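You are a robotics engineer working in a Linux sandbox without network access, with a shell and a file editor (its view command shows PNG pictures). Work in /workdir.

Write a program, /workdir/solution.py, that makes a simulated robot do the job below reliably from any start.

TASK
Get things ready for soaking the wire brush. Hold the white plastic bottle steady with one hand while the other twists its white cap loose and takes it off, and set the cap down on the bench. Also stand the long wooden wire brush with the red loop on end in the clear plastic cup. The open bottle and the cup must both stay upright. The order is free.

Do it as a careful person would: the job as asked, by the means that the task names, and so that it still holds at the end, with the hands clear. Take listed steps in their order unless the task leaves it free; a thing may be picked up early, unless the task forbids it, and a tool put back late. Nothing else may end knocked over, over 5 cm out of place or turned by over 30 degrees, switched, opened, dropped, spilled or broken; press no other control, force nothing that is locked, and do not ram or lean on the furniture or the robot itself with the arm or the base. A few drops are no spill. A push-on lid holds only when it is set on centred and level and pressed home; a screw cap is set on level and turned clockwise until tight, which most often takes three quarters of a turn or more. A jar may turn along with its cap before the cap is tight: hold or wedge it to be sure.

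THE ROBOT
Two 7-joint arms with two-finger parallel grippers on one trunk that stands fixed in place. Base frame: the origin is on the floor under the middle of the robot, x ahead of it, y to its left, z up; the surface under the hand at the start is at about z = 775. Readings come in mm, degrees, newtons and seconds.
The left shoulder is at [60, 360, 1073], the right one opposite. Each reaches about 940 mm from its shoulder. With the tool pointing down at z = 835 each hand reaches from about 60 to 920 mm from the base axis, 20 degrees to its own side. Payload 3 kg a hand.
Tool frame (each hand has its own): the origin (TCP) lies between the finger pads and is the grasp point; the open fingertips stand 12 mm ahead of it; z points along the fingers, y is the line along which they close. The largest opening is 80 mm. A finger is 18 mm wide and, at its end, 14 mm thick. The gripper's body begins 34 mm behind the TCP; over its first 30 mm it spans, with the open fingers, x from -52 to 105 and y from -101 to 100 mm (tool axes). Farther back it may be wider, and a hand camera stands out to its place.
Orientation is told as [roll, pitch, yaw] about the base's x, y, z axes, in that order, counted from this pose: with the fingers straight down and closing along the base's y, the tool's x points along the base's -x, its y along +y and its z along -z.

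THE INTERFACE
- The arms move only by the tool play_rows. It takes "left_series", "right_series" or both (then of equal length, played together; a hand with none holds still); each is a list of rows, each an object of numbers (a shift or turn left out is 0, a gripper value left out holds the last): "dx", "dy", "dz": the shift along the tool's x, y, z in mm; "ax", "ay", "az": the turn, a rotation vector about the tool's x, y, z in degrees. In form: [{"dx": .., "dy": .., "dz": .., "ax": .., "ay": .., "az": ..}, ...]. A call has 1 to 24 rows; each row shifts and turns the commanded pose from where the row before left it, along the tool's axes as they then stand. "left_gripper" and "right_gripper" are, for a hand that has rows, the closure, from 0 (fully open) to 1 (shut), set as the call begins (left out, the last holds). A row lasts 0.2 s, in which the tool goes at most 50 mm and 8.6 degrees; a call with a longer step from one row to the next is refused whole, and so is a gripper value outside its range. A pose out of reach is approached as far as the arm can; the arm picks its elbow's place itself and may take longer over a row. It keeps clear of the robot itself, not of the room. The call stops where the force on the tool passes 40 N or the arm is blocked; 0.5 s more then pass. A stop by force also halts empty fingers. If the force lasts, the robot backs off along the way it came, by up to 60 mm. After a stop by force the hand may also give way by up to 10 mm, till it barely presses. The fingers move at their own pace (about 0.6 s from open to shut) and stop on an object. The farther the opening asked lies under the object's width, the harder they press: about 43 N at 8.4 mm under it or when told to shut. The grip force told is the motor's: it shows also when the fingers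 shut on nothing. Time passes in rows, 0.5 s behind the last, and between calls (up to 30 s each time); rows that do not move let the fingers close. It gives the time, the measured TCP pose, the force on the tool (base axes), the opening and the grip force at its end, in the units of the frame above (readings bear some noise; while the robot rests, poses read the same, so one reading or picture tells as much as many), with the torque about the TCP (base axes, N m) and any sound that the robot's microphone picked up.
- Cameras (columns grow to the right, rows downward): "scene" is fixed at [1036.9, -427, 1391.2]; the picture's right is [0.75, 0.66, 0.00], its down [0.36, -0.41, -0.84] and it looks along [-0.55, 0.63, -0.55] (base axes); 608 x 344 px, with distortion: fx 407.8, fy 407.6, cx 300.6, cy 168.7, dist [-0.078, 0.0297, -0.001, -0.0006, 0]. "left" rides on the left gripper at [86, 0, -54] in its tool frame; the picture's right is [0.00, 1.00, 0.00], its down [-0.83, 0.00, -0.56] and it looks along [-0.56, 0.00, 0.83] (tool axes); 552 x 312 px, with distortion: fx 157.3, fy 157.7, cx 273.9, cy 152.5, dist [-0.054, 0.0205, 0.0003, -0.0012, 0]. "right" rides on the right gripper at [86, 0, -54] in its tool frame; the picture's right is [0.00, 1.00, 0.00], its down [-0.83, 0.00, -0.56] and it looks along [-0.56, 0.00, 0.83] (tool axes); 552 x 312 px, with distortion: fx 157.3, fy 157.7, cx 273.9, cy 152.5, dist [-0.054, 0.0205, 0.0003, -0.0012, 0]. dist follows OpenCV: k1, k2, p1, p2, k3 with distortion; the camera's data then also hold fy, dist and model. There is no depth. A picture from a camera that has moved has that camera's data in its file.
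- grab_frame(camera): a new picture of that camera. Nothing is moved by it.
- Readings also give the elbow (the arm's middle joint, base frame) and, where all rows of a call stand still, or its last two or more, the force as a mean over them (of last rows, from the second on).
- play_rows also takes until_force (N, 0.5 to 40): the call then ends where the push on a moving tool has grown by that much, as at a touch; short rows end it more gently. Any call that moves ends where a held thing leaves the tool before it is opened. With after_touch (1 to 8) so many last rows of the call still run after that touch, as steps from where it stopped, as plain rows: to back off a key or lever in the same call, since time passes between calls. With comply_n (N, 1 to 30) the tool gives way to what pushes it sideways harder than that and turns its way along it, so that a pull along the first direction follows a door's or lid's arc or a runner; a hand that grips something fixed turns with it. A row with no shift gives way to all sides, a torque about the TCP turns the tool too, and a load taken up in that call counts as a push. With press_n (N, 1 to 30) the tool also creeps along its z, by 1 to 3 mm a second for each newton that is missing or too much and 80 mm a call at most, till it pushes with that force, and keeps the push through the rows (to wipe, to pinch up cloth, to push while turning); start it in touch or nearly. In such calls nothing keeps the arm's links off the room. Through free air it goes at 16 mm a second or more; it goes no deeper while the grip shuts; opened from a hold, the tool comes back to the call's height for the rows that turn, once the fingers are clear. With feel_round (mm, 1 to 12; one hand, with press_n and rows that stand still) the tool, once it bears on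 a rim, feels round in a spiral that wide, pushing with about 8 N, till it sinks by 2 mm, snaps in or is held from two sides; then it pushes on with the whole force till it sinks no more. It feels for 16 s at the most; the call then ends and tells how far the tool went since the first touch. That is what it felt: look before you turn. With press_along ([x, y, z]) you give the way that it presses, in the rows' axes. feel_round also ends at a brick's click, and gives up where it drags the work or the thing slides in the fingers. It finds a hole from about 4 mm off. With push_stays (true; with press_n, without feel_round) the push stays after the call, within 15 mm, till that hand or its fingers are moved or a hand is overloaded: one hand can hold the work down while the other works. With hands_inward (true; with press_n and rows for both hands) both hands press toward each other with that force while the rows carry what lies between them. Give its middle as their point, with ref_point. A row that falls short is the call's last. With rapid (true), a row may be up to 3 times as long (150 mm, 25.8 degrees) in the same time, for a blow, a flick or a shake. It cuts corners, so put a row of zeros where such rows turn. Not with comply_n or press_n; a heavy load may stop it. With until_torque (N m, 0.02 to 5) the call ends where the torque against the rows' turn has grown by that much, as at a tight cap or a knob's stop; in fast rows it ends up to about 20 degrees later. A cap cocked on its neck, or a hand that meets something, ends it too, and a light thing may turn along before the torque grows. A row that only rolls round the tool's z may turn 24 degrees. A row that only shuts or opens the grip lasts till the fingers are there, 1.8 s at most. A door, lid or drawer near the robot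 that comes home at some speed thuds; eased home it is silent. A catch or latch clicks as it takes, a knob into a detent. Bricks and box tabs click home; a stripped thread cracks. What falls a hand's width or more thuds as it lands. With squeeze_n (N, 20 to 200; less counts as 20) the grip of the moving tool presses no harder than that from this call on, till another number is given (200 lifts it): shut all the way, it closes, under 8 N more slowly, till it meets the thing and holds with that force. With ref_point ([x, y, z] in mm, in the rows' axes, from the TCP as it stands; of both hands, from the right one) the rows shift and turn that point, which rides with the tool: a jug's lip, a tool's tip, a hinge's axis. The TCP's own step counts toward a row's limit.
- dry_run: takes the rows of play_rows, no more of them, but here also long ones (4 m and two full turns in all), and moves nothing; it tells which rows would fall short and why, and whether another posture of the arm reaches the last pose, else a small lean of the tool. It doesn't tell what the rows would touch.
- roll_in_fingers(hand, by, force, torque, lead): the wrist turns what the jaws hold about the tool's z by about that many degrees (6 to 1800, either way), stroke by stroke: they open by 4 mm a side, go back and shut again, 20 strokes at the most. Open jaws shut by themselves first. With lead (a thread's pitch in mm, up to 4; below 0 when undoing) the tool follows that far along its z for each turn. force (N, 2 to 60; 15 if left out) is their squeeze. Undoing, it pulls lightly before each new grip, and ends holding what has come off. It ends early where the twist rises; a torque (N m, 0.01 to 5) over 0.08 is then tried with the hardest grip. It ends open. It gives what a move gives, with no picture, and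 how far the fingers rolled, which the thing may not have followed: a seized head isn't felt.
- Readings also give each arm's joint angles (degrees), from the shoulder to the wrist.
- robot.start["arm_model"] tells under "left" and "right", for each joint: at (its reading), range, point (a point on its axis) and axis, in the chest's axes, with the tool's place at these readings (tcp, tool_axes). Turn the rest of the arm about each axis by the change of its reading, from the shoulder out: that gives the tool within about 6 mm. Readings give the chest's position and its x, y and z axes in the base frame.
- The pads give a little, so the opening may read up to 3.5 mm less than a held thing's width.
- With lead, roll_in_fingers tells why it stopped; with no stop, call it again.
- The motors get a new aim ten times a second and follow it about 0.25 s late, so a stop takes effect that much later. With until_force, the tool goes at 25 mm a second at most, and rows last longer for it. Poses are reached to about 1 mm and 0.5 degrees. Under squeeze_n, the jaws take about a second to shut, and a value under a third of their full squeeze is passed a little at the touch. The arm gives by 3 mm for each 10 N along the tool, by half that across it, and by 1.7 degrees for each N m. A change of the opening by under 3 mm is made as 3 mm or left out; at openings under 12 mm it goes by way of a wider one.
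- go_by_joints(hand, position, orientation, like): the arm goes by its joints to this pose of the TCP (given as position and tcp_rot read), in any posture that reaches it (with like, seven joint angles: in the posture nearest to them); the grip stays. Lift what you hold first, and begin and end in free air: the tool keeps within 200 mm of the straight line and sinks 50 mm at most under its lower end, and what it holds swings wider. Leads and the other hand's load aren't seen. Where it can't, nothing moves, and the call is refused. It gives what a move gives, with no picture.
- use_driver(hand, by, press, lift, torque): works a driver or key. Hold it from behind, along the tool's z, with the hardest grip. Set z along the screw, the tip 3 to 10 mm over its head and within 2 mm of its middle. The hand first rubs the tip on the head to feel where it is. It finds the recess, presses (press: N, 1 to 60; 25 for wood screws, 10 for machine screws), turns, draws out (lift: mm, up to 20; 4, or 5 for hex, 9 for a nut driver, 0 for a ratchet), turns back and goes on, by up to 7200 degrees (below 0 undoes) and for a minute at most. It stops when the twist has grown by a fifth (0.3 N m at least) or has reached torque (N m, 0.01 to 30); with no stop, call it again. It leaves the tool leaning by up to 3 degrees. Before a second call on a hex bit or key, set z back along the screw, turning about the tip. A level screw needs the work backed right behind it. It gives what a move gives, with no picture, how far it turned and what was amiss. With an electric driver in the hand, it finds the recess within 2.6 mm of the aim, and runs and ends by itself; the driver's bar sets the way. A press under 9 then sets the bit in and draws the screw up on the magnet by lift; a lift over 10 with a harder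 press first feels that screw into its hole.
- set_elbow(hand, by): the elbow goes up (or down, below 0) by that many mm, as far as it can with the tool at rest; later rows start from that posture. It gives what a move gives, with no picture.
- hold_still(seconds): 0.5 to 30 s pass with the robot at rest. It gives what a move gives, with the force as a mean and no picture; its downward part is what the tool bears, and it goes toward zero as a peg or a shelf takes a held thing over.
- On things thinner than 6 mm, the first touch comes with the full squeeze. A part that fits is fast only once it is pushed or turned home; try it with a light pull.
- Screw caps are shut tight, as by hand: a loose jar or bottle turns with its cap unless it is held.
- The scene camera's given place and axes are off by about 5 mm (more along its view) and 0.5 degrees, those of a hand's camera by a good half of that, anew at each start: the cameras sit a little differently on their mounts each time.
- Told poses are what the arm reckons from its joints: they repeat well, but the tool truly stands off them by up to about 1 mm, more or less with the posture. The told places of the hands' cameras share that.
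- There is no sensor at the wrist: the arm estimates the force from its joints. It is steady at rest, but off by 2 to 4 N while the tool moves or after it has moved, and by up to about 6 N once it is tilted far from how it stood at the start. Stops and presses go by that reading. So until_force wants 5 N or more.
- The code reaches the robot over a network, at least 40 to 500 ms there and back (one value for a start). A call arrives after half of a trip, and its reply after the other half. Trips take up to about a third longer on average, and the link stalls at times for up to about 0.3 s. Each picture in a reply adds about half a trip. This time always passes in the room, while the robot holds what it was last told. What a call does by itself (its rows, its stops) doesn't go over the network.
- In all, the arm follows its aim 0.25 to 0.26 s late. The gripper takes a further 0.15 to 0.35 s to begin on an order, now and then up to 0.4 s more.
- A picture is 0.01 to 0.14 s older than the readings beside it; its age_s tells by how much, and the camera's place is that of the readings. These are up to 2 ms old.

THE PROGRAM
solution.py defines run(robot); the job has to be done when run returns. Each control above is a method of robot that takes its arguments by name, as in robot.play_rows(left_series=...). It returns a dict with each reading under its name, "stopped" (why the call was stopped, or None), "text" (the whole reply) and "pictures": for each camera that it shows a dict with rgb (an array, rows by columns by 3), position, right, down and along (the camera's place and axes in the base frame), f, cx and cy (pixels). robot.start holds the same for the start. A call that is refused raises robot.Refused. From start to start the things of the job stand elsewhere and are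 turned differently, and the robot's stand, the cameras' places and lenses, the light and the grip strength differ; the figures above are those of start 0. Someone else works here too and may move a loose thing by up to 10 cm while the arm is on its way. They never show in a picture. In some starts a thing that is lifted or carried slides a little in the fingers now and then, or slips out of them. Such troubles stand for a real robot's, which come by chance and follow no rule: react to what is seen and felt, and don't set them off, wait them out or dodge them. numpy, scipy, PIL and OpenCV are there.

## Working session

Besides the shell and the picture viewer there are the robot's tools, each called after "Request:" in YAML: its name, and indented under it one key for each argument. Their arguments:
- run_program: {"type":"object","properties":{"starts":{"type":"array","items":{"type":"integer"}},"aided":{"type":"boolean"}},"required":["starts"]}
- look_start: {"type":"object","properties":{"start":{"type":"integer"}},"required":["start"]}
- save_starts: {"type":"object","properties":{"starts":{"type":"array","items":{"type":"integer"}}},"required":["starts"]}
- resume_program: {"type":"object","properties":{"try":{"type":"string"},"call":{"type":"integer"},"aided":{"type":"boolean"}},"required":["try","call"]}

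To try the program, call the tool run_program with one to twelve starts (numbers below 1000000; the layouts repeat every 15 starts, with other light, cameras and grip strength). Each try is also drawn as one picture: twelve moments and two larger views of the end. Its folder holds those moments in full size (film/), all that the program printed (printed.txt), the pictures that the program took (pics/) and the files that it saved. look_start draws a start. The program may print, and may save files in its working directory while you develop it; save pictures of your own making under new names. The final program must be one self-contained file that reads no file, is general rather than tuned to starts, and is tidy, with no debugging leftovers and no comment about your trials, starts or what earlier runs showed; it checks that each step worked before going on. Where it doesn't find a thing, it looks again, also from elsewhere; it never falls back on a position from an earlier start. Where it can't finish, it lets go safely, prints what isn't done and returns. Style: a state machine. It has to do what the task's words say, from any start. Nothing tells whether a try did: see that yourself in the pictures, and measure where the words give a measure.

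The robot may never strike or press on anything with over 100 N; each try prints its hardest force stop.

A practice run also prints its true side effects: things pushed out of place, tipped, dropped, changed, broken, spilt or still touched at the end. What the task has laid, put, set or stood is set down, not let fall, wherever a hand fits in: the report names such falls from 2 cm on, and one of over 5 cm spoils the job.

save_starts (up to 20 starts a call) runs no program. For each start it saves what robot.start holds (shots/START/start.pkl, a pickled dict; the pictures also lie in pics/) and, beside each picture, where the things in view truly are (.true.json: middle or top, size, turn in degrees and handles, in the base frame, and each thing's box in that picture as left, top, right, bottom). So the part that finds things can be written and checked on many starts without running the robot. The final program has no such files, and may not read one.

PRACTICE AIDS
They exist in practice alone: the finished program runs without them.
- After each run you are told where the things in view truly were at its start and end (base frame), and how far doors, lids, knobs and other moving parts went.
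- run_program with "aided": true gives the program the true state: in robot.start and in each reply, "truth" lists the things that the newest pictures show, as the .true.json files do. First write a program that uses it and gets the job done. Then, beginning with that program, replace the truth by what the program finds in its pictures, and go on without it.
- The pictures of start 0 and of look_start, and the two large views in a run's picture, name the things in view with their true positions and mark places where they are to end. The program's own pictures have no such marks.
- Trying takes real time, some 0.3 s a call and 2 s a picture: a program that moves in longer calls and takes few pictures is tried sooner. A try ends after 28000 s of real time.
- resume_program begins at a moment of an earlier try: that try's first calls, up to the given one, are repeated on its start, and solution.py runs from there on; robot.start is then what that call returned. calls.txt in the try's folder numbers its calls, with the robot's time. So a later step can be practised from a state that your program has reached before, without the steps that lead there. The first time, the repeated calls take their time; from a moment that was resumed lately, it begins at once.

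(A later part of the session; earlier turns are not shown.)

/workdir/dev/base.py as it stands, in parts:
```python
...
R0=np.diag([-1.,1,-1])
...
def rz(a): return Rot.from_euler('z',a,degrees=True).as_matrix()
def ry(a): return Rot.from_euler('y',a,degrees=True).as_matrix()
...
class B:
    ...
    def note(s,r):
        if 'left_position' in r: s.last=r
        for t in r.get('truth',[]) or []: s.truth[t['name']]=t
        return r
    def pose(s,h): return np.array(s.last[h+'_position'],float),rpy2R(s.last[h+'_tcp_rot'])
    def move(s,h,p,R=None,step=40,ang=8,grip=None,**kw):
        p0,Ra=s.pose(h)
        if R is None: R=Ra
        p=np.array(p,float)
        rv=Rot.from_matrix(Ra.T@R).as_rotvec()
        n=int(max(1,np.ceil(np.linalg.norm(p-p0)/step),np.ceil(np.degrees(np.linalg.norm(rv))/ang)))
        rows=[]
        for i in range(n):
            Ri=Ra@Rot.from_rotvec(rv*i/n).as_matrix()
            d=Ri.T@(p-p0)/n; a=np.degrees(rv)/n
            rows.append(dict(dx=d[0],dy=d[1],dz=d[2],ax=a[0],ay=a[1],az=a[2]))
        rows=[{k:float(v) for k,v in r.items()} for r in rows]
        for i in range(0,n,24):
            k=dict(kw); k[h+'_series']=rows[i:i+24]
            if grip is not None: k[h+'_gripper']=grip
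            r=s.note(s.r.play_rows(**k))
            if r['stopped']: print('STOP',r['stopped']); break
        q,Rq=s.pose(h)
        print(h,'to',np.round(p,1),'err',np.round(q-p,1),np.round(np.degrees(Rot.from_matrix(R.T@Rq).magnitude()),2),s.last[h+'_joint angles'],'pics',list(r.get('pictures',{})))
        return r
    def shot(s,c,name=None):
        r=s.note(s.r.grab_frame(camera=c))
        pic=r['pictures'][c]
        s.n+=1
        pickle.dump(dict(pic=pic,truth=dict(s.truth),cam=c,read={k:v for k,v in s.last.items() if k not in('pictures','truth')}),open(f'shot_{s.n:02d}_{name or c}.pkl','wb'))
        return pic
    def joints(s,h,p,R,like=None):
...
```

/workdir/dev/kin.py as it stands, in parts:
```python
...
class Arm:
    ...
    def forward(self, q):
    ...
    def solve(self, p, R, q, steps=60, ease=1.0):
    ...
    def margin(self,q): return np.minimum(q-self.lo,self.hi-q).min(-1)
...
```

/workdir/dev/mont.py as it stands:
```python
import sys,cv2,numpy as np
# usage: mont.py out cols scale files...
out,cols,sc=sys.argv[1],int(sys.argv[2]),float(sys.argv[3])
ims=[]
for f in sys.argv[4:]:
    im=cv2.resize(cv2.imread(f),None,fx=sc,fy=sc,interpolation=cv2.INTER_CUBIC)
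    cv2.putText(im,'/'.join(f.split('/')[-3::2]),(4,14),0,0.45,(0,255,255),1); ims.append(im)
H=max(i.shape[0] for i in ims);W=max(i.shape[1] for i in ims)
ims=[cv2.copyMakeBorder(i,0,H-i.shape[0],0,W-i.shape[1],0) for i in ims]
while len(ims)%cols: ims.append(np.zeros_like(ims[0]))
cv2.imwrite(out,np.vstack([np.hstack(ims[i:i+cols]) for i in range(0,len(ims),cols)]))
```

View /workdir/tmp/a.png

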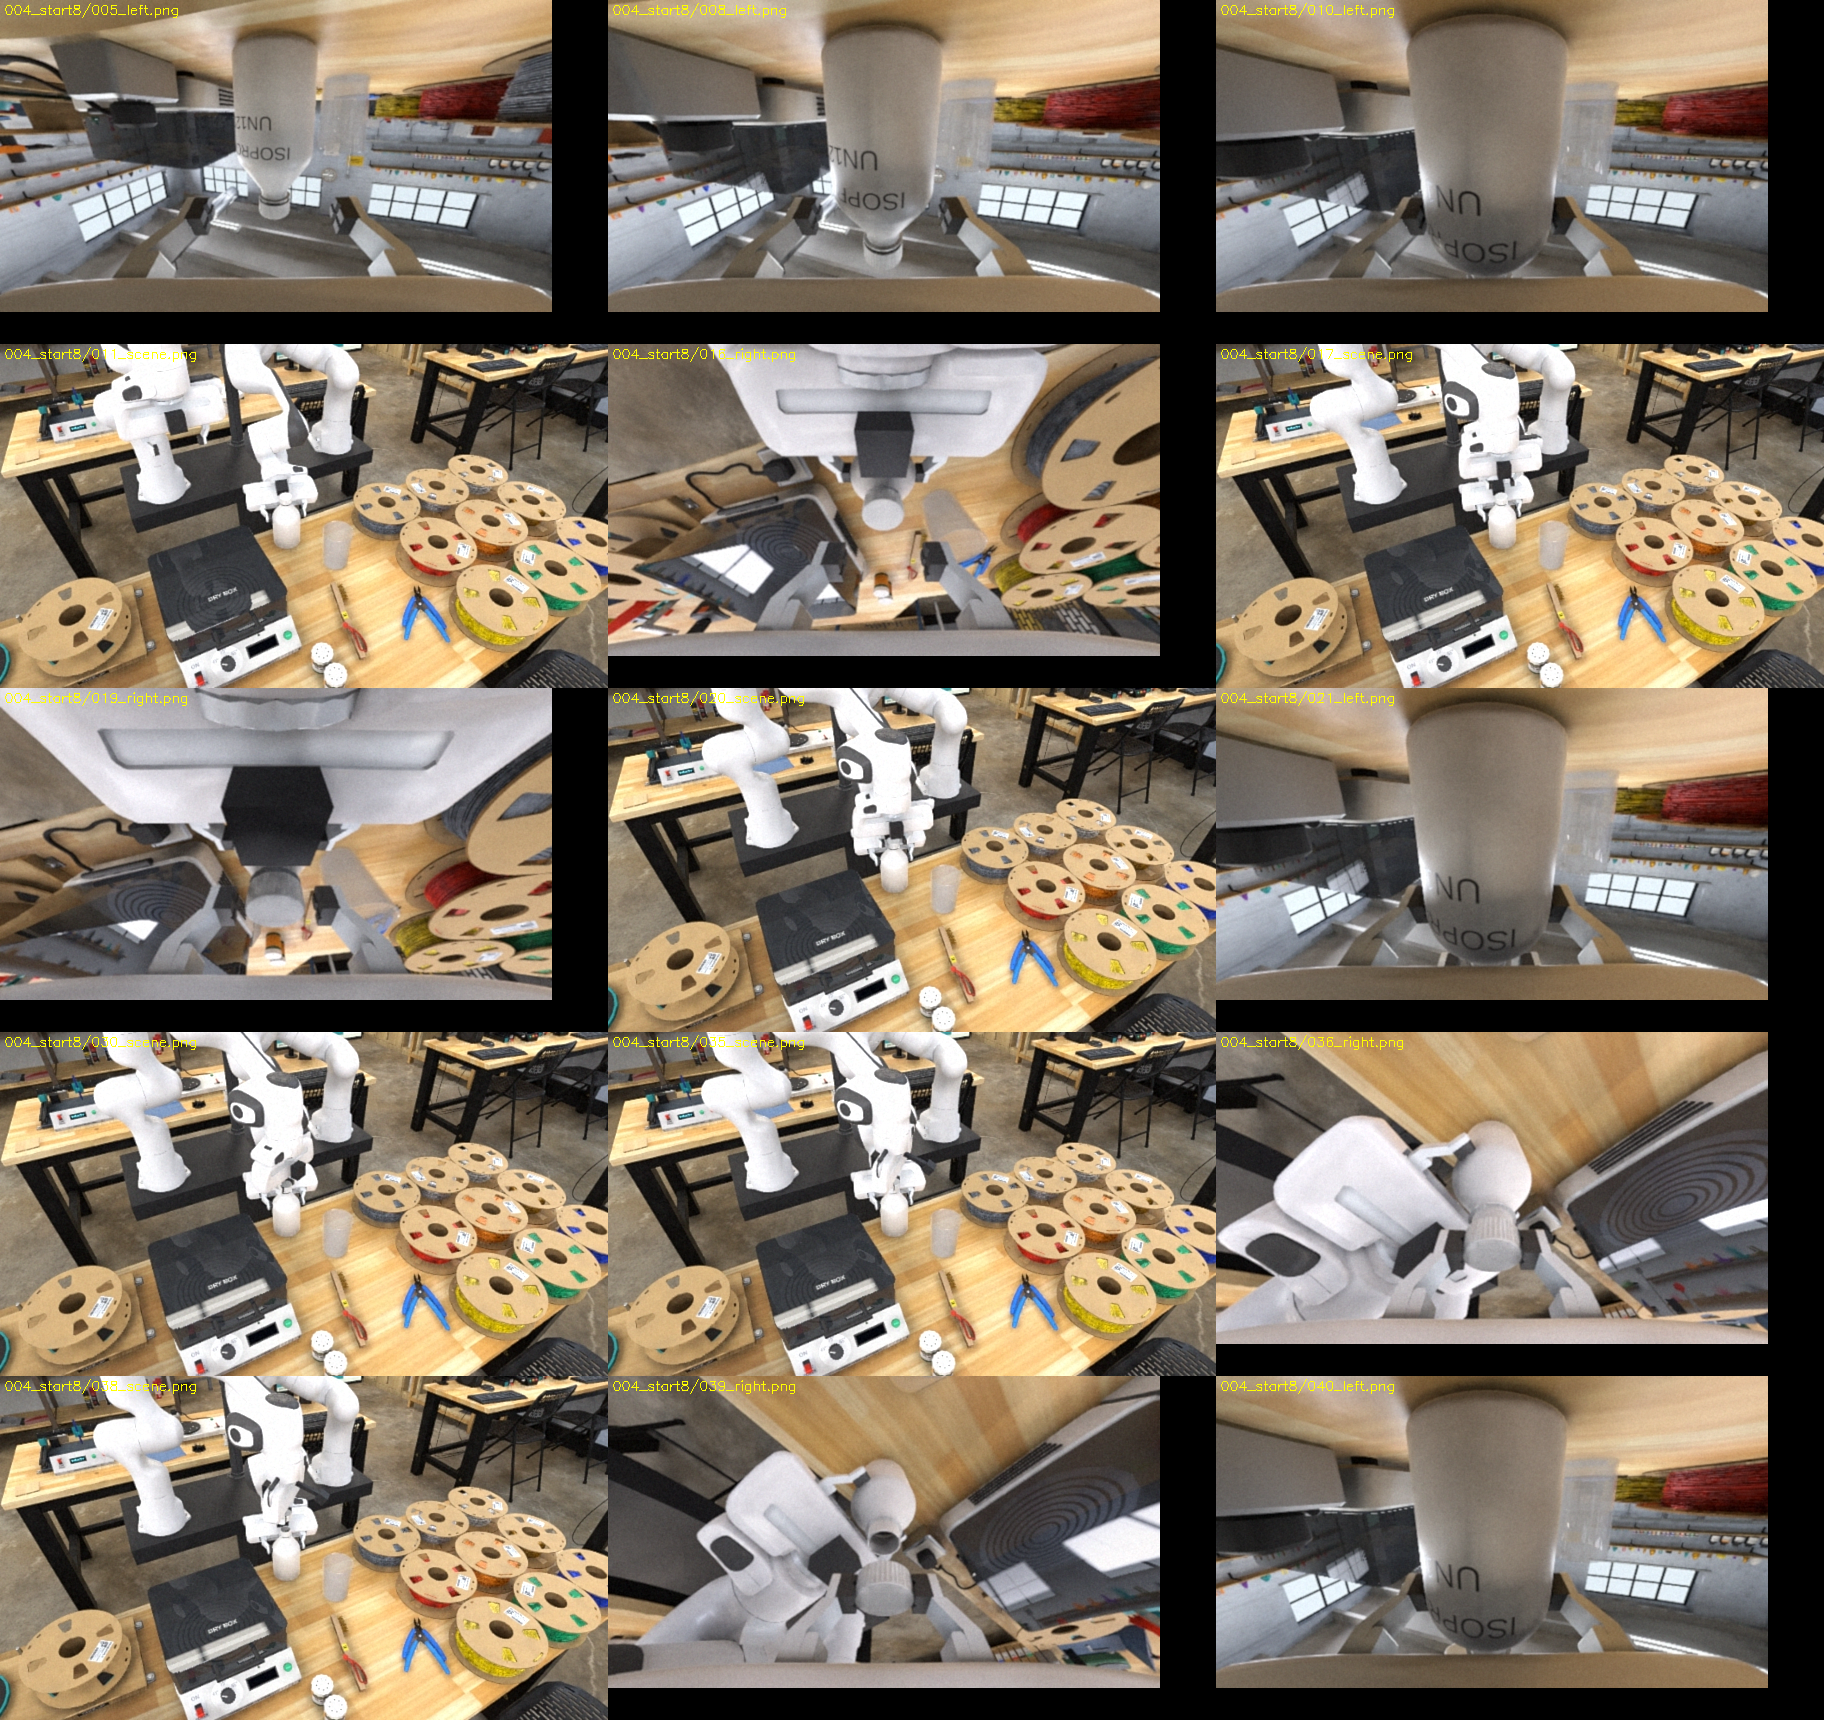

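```bash
cd /workdir; cat >> dev/kin.py <<'E'
def best_q(A,p,R,n=150):
    rng=np.random.default_rng(0)
    q0=np.c_[rng.uniform(-30,90,n),rng.uniform(-20,60,n),rng.uniform(-60,60,n),rng.uniform(60,150,n),rng.uniform(-120,120,n),rng.uniform(0,120,n),rng.uniform(-160,70,n)]
    q,ok=A.solve(p,R,q0); q=q[ok]
    if not len(q): return None
    m=np.minimum(A.margin(q),30)+A.forward(q)[2][:,3,2]/20
    return q[np.argmax(m)]
def show(b,tag,w='bottle'):
    r=b.last
    print(tag,'t',r['clock'],{k:r[k] for k in r if any(w in k for w in('contact_force','moment','gap','position','grasp'))and 'chest' not in k},r['stopped'])
    extra=[l for l in r['text'].split('\n') if not l.startswith(('left','right','chest','clock'))]
    if extra: print('   ',extra)
    for n,t in b.truth.items():
        if any(x in n for x in w.split()): print('   ',t['name'],t['centre'],t['yaw'],t['tilt'],t['foot_top_z'])
E
cat > dev/p1.py <<'E'
def run(robot):
    b=B(robot); A=Arm(robot.start,'left')
    bo=np.array(b.truth['isopropyl bottle']['centre']); br=np.array(b.truth['brass brush']['centre']); cu=np.array(b.truth['rinse cup']['centre'])
    yaw=b.truth['brass brush']['yaw']; a=rz(yaw)@[0,1,0]
    b.move('left',[520,380,1150],R0)
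    b.move('right',[bo[0],bo[1],1100],R0); b.move('right',[bo[0],bo[1],960],R0,grip=.3); b.move('right',[bo[0],bo[1],934],R0,step=8)
    b.note(robot.play_rows(right_series=[{}]*3,right_gripper=1.0,squeeze_n=40)); b.shot('scene'); show(b,'cap held')
    b.move('right',[bo[0],bo[1],942],R0,step=3); b.note(robot.hold_still(seconds=.5)); b.shot('scene'); show(b,'lifted')
    b.move('right',[bo[0]+150,bo[1]-10,942],R0,step=15); b.shot('scene'); show(b,'carried')
    b.move('right',[bo[0]+150,bo[1]-10,934],R0,step=3); 
    b.note(robot.play_rows(right_series=[{}]*3,right_gripper=.3)); b.shot('scene'); show(b,'released')
    b.move('right',[bo[0]+150,bo[1]-10,1100],R0); b.move('right',[520,-400,1150],R0)
    beta=38; s=-60
    R=rz(yaw+90)@ry(-beta)@R0@rz(180)
    p=br+s*a; p[2]=792
    q=best_q(A,p,R); print(q)
    b.joints('left',p+[0,0,250],R,A.solve(p+[0,0,250],R,q)[0][0])
    b.move('left',p+[0,0,100],R,grip=.5); b.shot('left')
    b.move('left',p+[0,0,30],R,step=20); b.shot('left')
    b.move('left',p,R,step=6,until_force=10); b.shot('left'); b.shot('scene'); show(b,'down','brush')
    b.note(robot.play_rows(left_series=[{}]*3,left_gripper=1.0)); b.shot('left'); show(b,'grip','brush')
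    b.move('left',p+[0,0,30],R,step=10); b.shot('left'); show(b,'lift','brush')
    b.move('left',p+[0,0,330],R); b.shot('left'); show(b,'lift','brush')
    az=-70
    R=rz(az)@ry(-(90-beta))@R0
    off=rz(az)@[-10,0,0]
    g=np.array([cu[0],cu[1],782+164])+off
    q=best_q(A,g,R); print(q)
    b.joints('left',g+[0,0,200],R,A.solve(g+[0,0,200],R,q)[0][0]); b.shot('left'); b.shot('scene'); show(b,'above','brush cup')
    b.move('left',g+[0,0,110],R); b.shot('left'); b.shot('scene'); show(b,'above','brush cup')
    b.move('left',g+[0,0,20],R,step=15); b.shot('left'); b.shot('scene'); show(b,'in','brush cup')
    b.move('left',g+[0,0,-12],R,step=2,until_force=6); b.shot('left'); b.shot('scene'); show(b,'bottom','brush cup')
    b.note(robot.play_rows(left_series=[{}]*3,left_gripper=.7)); b.shot('left'); show(b,'open','brush cup')
    b.note(robot.play_rows(left_series=[{}]*3,left_gripper=.3)); b.shot('left'); show(b,'open','brush cup')
    p,R=b.pose('left')
    b.move('left',p-90*R[:,2],R,step=15); b.shot('left'); b.shot('scene'); show(b,'away','brush cup')
    b.note(robot.hold_still(seconds=2)); b.shot('scene'); show(b,'end','brush cup')
E
cat dev/base.py dev/kin.py dev/p1.py > solution.py
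```

```text
(no output)
```

Request:
run_program:
  starts: [14]
  aided: true

```text
start 14: the program ran to its end; ended at 69 s after 51 calls; force stops 0; side effects: ipa bottle was pushed out of place; picture: runs/005_start14/film.png
truly, at the start (base frame, mm): isopropyl bottle middle [411.0, 81.0, 854.0], turned -62.0 degrees; brass brush middle [845.0, -1.0, 786.0], turned -71.0 degrees; rinse cup middle [470.0, -91.0, 830.0], turned -2.0 degrees; filament dryer lid middle [570.0, -290.0, 888.0], turned to -0.0 degrees (shut 0.0, open 100.0); filament dryer start button middle [718.0, -192.0, 819.0], slid to -0.0 (shut 0.0, open 4.0); filament dryer middle [585.0, -290.0, 808.0], turned 90.0 degrees; filament dryer heat dial middle [723.0, -325.0, 824.0], turned to 0.0 degrees (shut 0.0, open 120.0); red filament spool middle [673.0, 276.0, 808.0], turned -12.0 degrees; spent desiccant canister middle [790.0, -150.0, 801.0], turned 70.0 degrees; grey filament spool middle [472.0, 264.0, 808.0], turned -10.0 degrees; orange filament spool middle [683.0, 477.0, 808.0], turned -71.0 degrees; filament dryer power switch middle [730.0, -384.0, 822.0], turned to -0.0 degrees (shut 0.0, open 44.0); silver filament spool middle [480.0, 466.0, 808.0], turned -57.0 degrees; filament dryer plug middle [390.0, -190.0, 830.0], turned -6.0 degrees; spent desiccant canister middle [840.0, -150.0, 801.0], turned 70.0 degrees; isopropyl bottle cap middle [411.0, 81.0, 928.0], turned -62.0 degrees
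truly, at the end (base frame, mm): isopropyl bottle middle [562.0, 74.0, 854.0], turned -63.0 degrees; brass brush middle [472.0, -83.0, 880.0], turned 8.0 degrees; rinse cup middle [495.0, -85.0, 830.0], turned -1.0 degrees; isopropyl bottle cap middle [562.0, 74.0, 928.0], turned -63.0 degrees; filament dryer plug middle [390.0, -190.0, 830.0], turned -6.0 degrees; filament dryer lid middle [570.0, -290.0, 888.0], turned to -0.0 degrees (shut 0.0, open 100.0); grey filament spool middle [472.0, 264.0, 808.0], turned -10.0 degrees; empty spool middle [500.0, -584.0, 836.0], turned 10.0 degrees; filament dryer middle [585.0, -290.0, 808.0], turned 90.0 degrees; filament dryer start button middle [718.0, -192.0, 819.0], slid to -0.0 (shut 0.0, open 4.0); filament dryer cord middle [390.0, -337.0, 790.0]; filament dryer power switch middle [730.0, -384.0, 822.0], turned to -0.0 degrees (shut 0.0, open 44.0); filament dryer heat dial middle [723.0, -325.0, 824.0], turned to 0.0 degrees (shut 0.0, open 120.0); winder take up turntable middle [500.0, -584.0, 800.0], turned to -0.0 degrees (shut 0.0, open 360.0); flush cutters handle middle [776.0, 102.0, 780.0], turned to -0.0 degrees (shut 0.0, open 19.0); red filament spool middle [673.0, 276.0, 808.0], turned -12.0 degrees
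truly, parts that move: filament dryer lid turns from 0 (shut) to 100 (open) degrees: -0 at the start, -0 to -0 on the way, -0 at the end; filament dryer start button slides from 0 (shut) to 4 (open) mm: -0 at the start, -0 to -0 on the way, -0 at the end; filament dryer heat dial turns from 0 (shut) to 120 (open) degrees: 0 at the start, 0 to 0 on the way, 0 at the end; filament dryer power switch turns from 0 (shut) to 44 (open) degrees: -0 at the start, -0 to -0 on the way, -0 at the end; flush cutters handle turns from 0 (shut) to 19 (open) degrees: -0 at the start, -0 to -0 on the way, -0 at the end; flush cutters handle turns from 0 (shut) to 19 (open) degrees: -0 at the start, -0 to -0 on the way, -0 at the end; winder take up turntable turns from 0 (shut) to 360 (open) degrees: -0 at the start, -0 to -0 on the way, -0 at the end; spool winder crank turns from 0 (shut) to 360 (open) degrees: -0 at the start, -0 to -0 on the way, -0 at the end
: 55.8, 'right_grasp_force': 0.0} stopped in row 17 (left hand): the force on the tool changed by as much as was asked; the commanded pose now lies on the row's line, as far along as the tool got
    ["stopped in row 17 (left hand): the force on the tool changed by as much as was asked; the commanded pose now lies on the row's line, as far along as the tool got"]
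    brass brush [481.0, -84.0, 882.0] 11.0 89 [776.0, 988.0]
    rinse cup [495.0, -85.0, 830.0] -1.0 0 [775.0, 885.0]
open t 60.2 {'left_position': [466.4, -81.1, 937.5], 'left_contact_force': [-0.1, 2.2, 4.0], 'left_moment': [-0.07, -0.15, 0.34], 'left_finger_gap': 24.2, 'left_grasp_force': 0.1, 'right_position': [520.6, -399.7, 1148.8], 'right_contact_force': [-1.5, -1.1, -0.2], 'right_moment': [0.21, -0.3, 0.06], 'right_finger_gap': 55.8, 'right_grasp_force': 0.0} None
    brass brush [481.0, -82.0, 882.0] 12.0 90 [776.0, 987.0]
    rinse cup [495.0, -85.0, 830.0] -1.0 0 [775.0, 885.0]
open t 62.5 {'left_position': [466.4, -81.1, 937.5], 'left_contact_force': [0.0, 2.3, 4.1], 'left_moment': [-0.07, -0.13, 0.33], 'left_finger_gap': 56.4, 'left_grasp_force': 0.1, 'right_position': [520.6, -399.7, 1148.9], 'right_contact_force': [-1.4, -1.1, -0.5], 'right_moment': [0.2, -0.29, 0.05], 'right_finger_gap': 55.8, 'right_grasp_force': 0.1} None
    brass brush [472.0, -84.0, 880.0] 12.0 90 [775.0, 985.0]
    rinse cup [495.0, -85.0, 830.0] -1.0 0 [775.0, 885.0]
left to [442.2 -14.6 993.2] err [ 0.1  0.5 -0.2] 0.0 [50.4, -2.5, -4.9, 140.5, 109.8, 20.1, -126.9] pics []
away t 64.9 {'left_position': [442.3, -14.1, 993.0], 'left_contact_force': [0.5, 1.2, 3.9], 'left_moment': [-0.02, -0.1, 0.15], 'left_finger_gap': 56.4, 'left_grasp_force': 0.0, 'right_position': [520.7, -399.9, 1148.8], 'right_contact_force': [-0.3, -1.0, -0.7], 'right_moment': [0.16, -0.11, 0.11], 'right_finger_gap': 55.8, 'right_grasp_force': 0.0} None
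    brass brush [472.0, -83.0, 880.0] 8.0 90 [775.0, 985.0]
    rinse cup [495.0, -85.0, 830.0] -1.0 0 [775.0, 885.0]
end t 68.4 {'left_position': [442.1, -14.4, 992.9], 'left_contact_force': [0.4, 1.3, 4.3], 'left_moment': [-0.01, -0.09, 0.15], 'left_finger_gap': 56.4, 'left_grasp_force': 0.1, 'right_position': [520.6, -399.7, 1148.9], 'right_contact_force': [-0.3, -1.2, -0.6], 'right_moment': [0.22, -0.09, 0.12], 'right_finger_gap': 55.8, 'right_grasp_force': 0.1} None
    brass brush [472.0, -83.0, 880.0] 8.0 90 [775.0, 985.0]
    rinse cup [495.0, -85.0, 830.0] -1.0 0 [775.0, 885.0]
```

```bash
cd /workdir; python3 - <<'E'
import re
t=open('runs/005_start14/printed.txt').read()
t=t.replace("'left_","'l_").replace("'right_","'r_").replace('contact_force','F').replace('position','p').replace('finger_gap','gap').replace('grasp_force','g').replace("'",'')
t=re.sub(r'[lr]_moment: \[[^\]]*\], ','',t)
L=t.split('\n')
for i,l in enumerate(L[:72]):
    if i>18: l=re.sub(r', r_p.*?}','}',l)
    else: l=re.sub(r'l_p.*?r_p','r_p',l)
    print(l[:200])
E
P=runs/005_start14/pics; python3 dev/mont.py tmp/a.png 3 1 $(ls $P/*left.png | tail -n +2) $(ls $P/*scene.png | tail -n 3)
```

```text
left to [ 520.  380. 1150.] err [-0.1  0.3  0.4] 0.2 [0.6, -17.9, -2.8, 126.2, -0.9, 71.6, -1.8] pics []
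right to [ 411.   81. 1100.] err [ 0.  -1.1 -0.7] 0.14 [28.6, 1.6, 23.1, 112.4, -0.8, 66.2, 52.1] pics []
right to [411.  81. 960.] err [0.6 0.2 0.6] 0.0 [29.5, 11.4, 22.5, 122.3, -5.9, 47.3, 55.6] pics []
right to [411.  81. 934.] err [-0.7 -0.5 -0.6] 0.0 [29.9, 13.9, 22.0, 123.6, -7.5, 43.8, 56.7] pics []
cap held t 9.6 {r_p: [410.3, 80.7, 933.8], r_F: [1.2, 2.0, 0.8], r_gap: 32.9, r_g: 33.9} None
    isopropyl bottle [411.0, 80.0, 854.0] -62.0 0 [775.0, 933.0]
    isopropyl bottle cap [411.0, 80.0, 929.0] -62.0 0 [920.0, 937.0]
right to [411.  81. 942.] err [ 0.6  0.4 -0.4] 0.0 [29.8, 13.3, 22.1, 123.0, -7.0, 44.9, 56.3] pics []
lifted t 12.7 {r_p: [411.5, 81.3, 941.3], r_F: [-1.1, -0.4, -4.2], r_gap: 32.9, r_g: 34.1} None
    isopropyl bottle [412.0, 81.0, 862.0] -62.0 0 [783.0, 941.0]
    isopropyl bottle cap [412.0, 81.0, 936.0] -62.0 0 [928.0, 944.0]
right to [561.  71. 942.] err [-1.1  0.1 -0.1] 0.1 [25.8, 28.1, 17.0, 100.2, -9.9, 53.2, 46.9] pics []
carried t 15.9 {r_p: [559.9, 71.1, 941.9], r_F: [-1.5, 1.8, -3.8], r_gap: 32.9, r_g: 33.7} None
    isopropyl bottle [561.0, 71.0, 863.0] -62.0 0 [784.0, 942.0]
    isopropyl bottle cap [561.0, 71.0, 937.0] -62.0 0 [929.0, 945.0]
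right to [561.  71. 934.] err [0.2 0.7 0.7] 0.0 [26.0, 29.0, 16.8, 100.1, -10.1, 52.5, 47.0] pics []
released t 19.5 {r_p: [561.1, 71.7, 934.7], r_F: [-0.4, -0.2, 0.5], r_gap: 55.8, r_g: 0.0} None
    isopropyl bottle [562.0, 72.0, 854.0] -62.0 0 [775.0, 933.0]
    isopropyl bottle cap [562.0, 72.0, 928.0] -62.0 0 [920.0, 936.0]
right to [ 561.   71. 1100.] err [ 0.1 -0.4  0.4] 0.1 [25.4, 20.0, 18.2, 88.3, -6.4, 72.8, 44.5] pics []
right to [ 520. -400. 1150.] err [ 0.5  0.2 -0.9] 0.41 [1.4, -17.7, -5.8, 126.0, -1.5, 71.4, -3.9] pics []
[ 33.63228093  64.6599956   -5.20210358  65.13883565 -46.79847596
  34.05948531 -92.6797791 ]
left joints to [ 788.3  -20.5 1042. ] err [ 0.2 -0.4 -0.2] 0.29 [30.6, 42.1, 2.0, 69.4, -40.6, 49.8, -107.6] None 28.5
left to [788.3 -20.5 892. ] err [-0.9  0.1  0.1] 0.27 [31.9, 53.0, -1.5, 71.4, -46.1, 39.2, -97.2] pics []
left to [788.3 -20.5 822. ] err [0.4 0.5 1. ] 0.14 [32.5, 60.8, -3.1, 67.5, -47.7, 35.8, -93.6] pics []
left to [788.3 -20.5 792. ] err [-0.1 -0.7 -1.5] 0.32 [33.0, 64.9, -4.1, 64.7, -48.6, 34.6, -91.7] pics []
down t 34.7 {l_p: [788.2, -21.2, 790.5], l_F: [0.7, -0.5, -0.7], l_gap: 40.0, l_g: 0.4} None
    brass brush [845.0, -1.0, 786.0] -71.0 0 [775.0, 796.0]
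grip t 37.3 {l_p: [788.8, -20.8, 791.5], l_F: [2.5, 0.5, 1.5], l_gap: 23.2, l_g: 34.4} None
    brass brush [846.0, -7.0, 786.0] -78.0 5 [774.0, 799.0]
left to [788.3 -20.5 822. ] err [-0.3  0.1  0. ] 0.2 [32.5, 60.7, -3.1, 67.7, -47.9, 35.7, -93.4] pics []
lift t 39.2 {l_p: [788.0, -20.4, 822.0], l_F: [2.0, 1.6, -0.2], l_gap: 22.9, l_g: 33.9} None
    brass brush [845.0, -8.0, 815.0] -80.0 6 [801.0, 829.0]
left to [ 788.3  -20.5 1122. ] err [-0.7 -0.2  0. ] 0.21 [30.0, 40.0, 4.5, 62.0, -38.2, 58.5, -113.3] pics []
lift t 42.1 {l_p: [787.6, -20.7, 1122.0], l_F: [0.9, 2.0, -0.6], l_gap: 22.9, l_g: 33.4} None
    brass brush [844.0, -9.0, 1115.0] -80.0 6 [1101.0, 1129.0]
[  53.30405887   12.81221408   -4.91930756  127.28065558  119.56123481
   20.19632405 -133.89888993]
left joints to [ 466.6  -81.6 1146. ] err [-0.5  0.5  0. ] 0.22 [46.3, -7.9, 2.8, 130.5, 66.4, 18.1, -78.4] None 47.3
above t 47.3 {l_p: [466.1, -81.1, 1146.0], l_F: [0.8, 0.6, 4.7], l_gap: 22.9, l_g: 33.9} None
    brass brush [476.0, -84.0, 1088.0] 14.0 89 [982.0, 1194.0]
    rinse cup [470.0, -91.0, 830.0] -2.0 0 [775.0, 885.0]
left to [ 466.6  -81.6 1056. ] err [ 0.7 -0.9 -0.1] 0.21 [47.7, 0.7, 2.5, 129.8, 93.0, 15.6, -105.6] pics []
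above t 49.4 {l_p: [467.3, -82.5, 1055.9], l_F: [1.9, 0.6, 2.2], l_gap: 22.9, l_g: 34.0} None
    brass brush [477.0, -85.0, 998.0] 14.0 90 [892.0, 1104.0]
    rinse cup [470.0, -91.0, 830.0] -2.0 0 [775.0, 885.0]
left to [466.6 -81.6 966. ] err [ 0.2 -0.5  0.1] 0.14 [52.7, 10.4, -3.9, 127.8, 115.7, 19.0, -129.7] pics []
in t 52.2 {l_p: [466.8, -82.1, 966.1], l_F: [2.2, 1.8, 3.0], l_gap: 22.3, l_g: 33.5} None
    brass brush [482.0, -84.0, 911.0] 11.0 89 [805.0, 1017.0]
    rinse cup [494.0, -86.0, 830.0] -2.0 0 [775.0, 885.0]
STOP stopped in row 17 (left hand): the force on the tool changed by as much as was asked; the commanded pose now lies on the rows line, as far along as the tool got
left to [466.6 -81.6 934. ] err [-0.3  0.3  3.6] 0.1 [52.6, 13.8, -4.5, 127.2, 121.3, 20.8, -136.0] pics []
bottom t 57.6 {l_p: [466.3, -81.3, 937.6], l_F: [-0.2, 2.2, 4.7], l_gap: 22.3, l_g: 33.6} stopped in row 17 (left hand): the force on the tool changed by as much as was asked; the commanded pose now l
    ["stopped in row 17 (left hand): the force on the tool changed by as much as was asked; the commanded pose now lies on the rows line, as far along as the tool got"]
    brass brush [481.0, -84.0, 882.0] 11.0 89 [776.0, 988.0]
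    rinse cup [495.0, -85.0, 830.0] -1.0 0 [775.0, 885.0]
open t 60.2 {l_p: [466.4, -81.1, 937.5], l_F: [-0.1, 2.2, 4.0], l_gap: 24.2, l_g: 0.1} None
    brass brush [481.0, -82.0, 882.0] 12.0 90 [776.0, 987.0]
    rinse cup [495.0, -85.0, 830.0] -1.0 0 [775.0, 885.0]
open t 62.5 {l_p: [466.4, -81.1, 937.5], l_F: [0.0, 2.3, 4.1], l_gap: 56.4, l_g: 0.1} None
    brass brush [472.0, -84.0, 880.0] 12.0 90 [775.0, 985.0]
    rinse cup [495.0, -85.0, 830.0] -1.0 0 [775.0, 885.0]
left to [442.2 -14.6 993.2] err [ 0.1  0.5 -0.2] 0.0 [50.4, -2.5, -4.9, 140.5, 109.8, 20.1, -126.9] pics []
away t 64.9 {l_p: [442.3, -14.1, 993.0], l_F: [0.5, 1.2, 3.9], l_gap: 56.4, l_g: 0.0} None
    brass brush [472.0, -83.0, 880.0] 8.0 90 [775.0, 985.0]
    rinse cup [495.0, -85.0, 830.0] -1.0 0 [775.0, 885.0]
end t 68.4 {l_p: [442.1, -14.4, 992.9], l_F: [0.4, 1.3, 4.3], l_gap: 56.4, l_g: 0.1} None
    brass brush [472.0, -83.0, 880.0] 8.0 90 [775.0, 985.0]
    rinse cup [495.0, -85.0, 830.0] -1.0 0 [775.0, 885.0]
```

View /workdir/tmp/a.png

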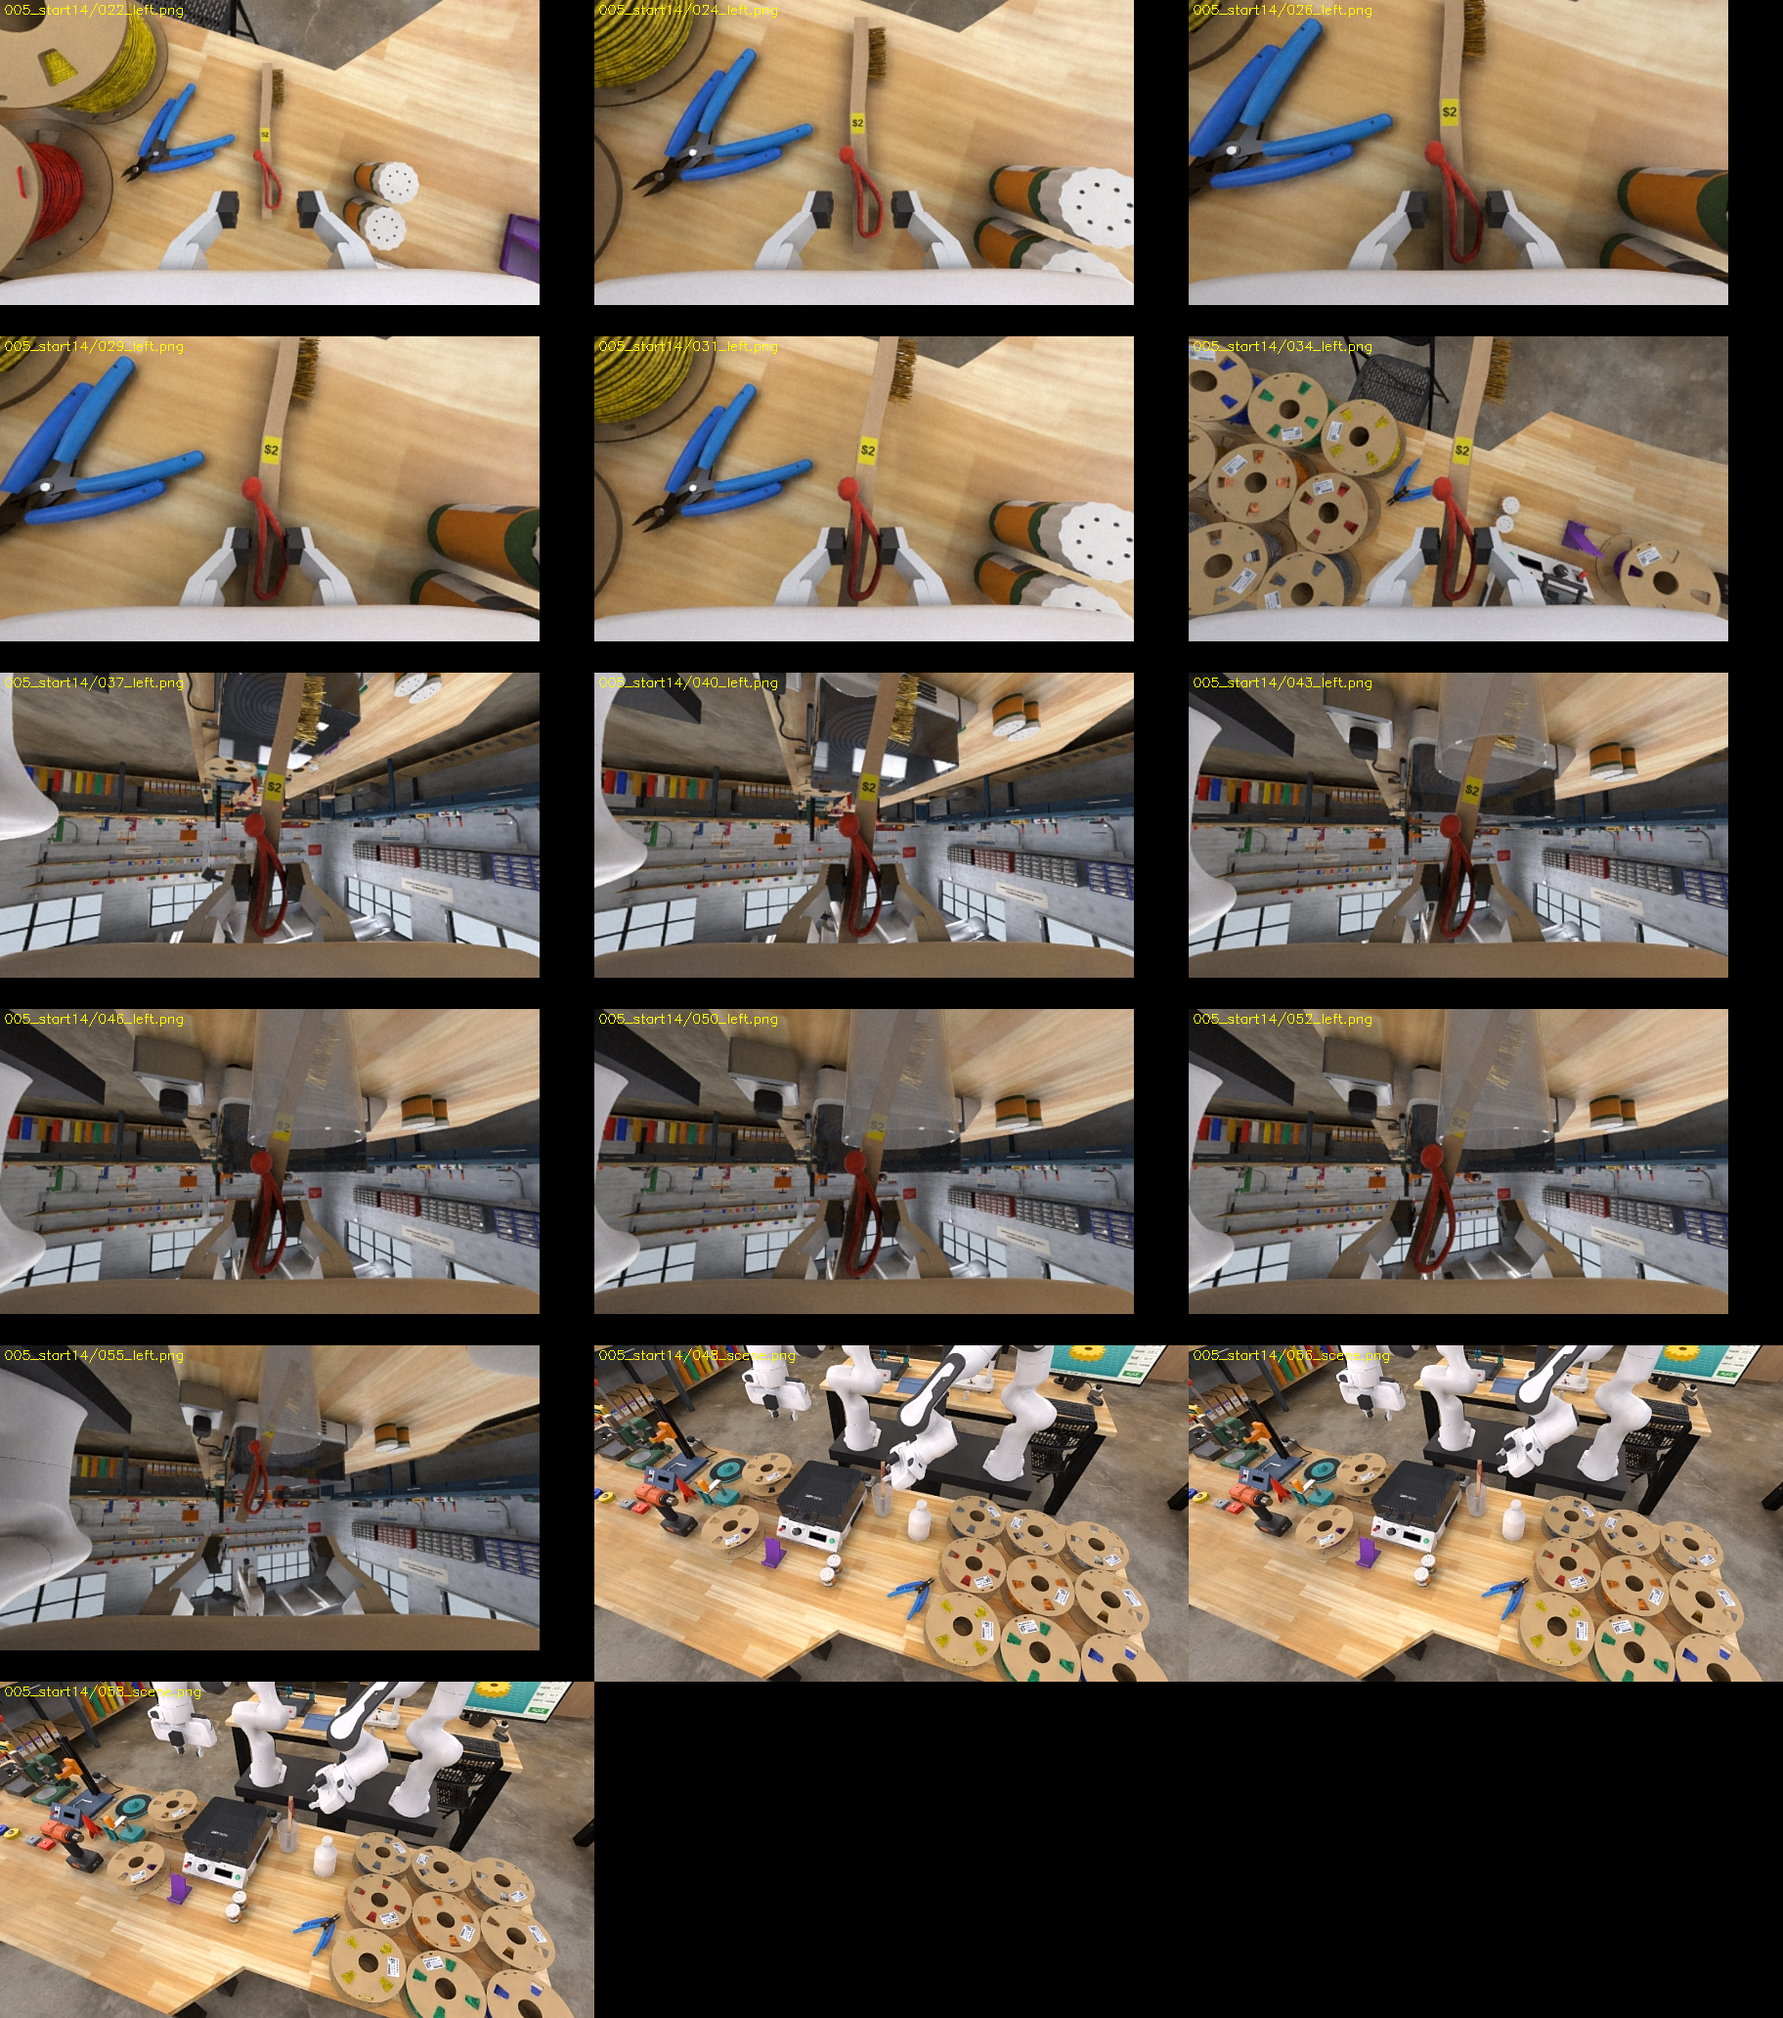

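```bash
cd /workdir; cat > dev/p1.py <<'E'
def run(robot):
    b=B(robot)
    def both(pl,pr):
        b.move('left',pl,R0); b.move('right',pr,R0)
    b.move('right',[450,-380,1150],R0)
    for x,y,z in ((380,80,1100),(540,80,1100),(700,80,1080)):
        b.move('left',[x,y,z],R0); b.note(robot.hold_still(seconds=.5)); b.shot('left')
        if x==380:
            b.note(robot.play_rows(left_series=[{}],left_gripper=1.)); b.shot('left'); b.note(robot.play_rows(left_series=[{}],left_gripper=0.))
    b.move('left',[450,380,1150],R0)
    b.shot('scene')
    for x,y,z in ((380,-80,1100),(540,-80,1100),(700,-80,1080)):
        b.move('right',[x,y,z],R0); b.note(robot.hold_still(seconds=.5)); b.shot('right')
        if x==380:
            b.note(robot.play_rows(right_series=[{}],right_gripper=1.)); b.shot('right'); b.note(robot.play_rows(right_series=[{}],right_gripper=0.))
E
cat dev/base.py dev/p1.py > solution.py; sed -i "s/        print(h,'to'/        if 0: print(h,'to'/" solution.py
```

```text
(no output)
```

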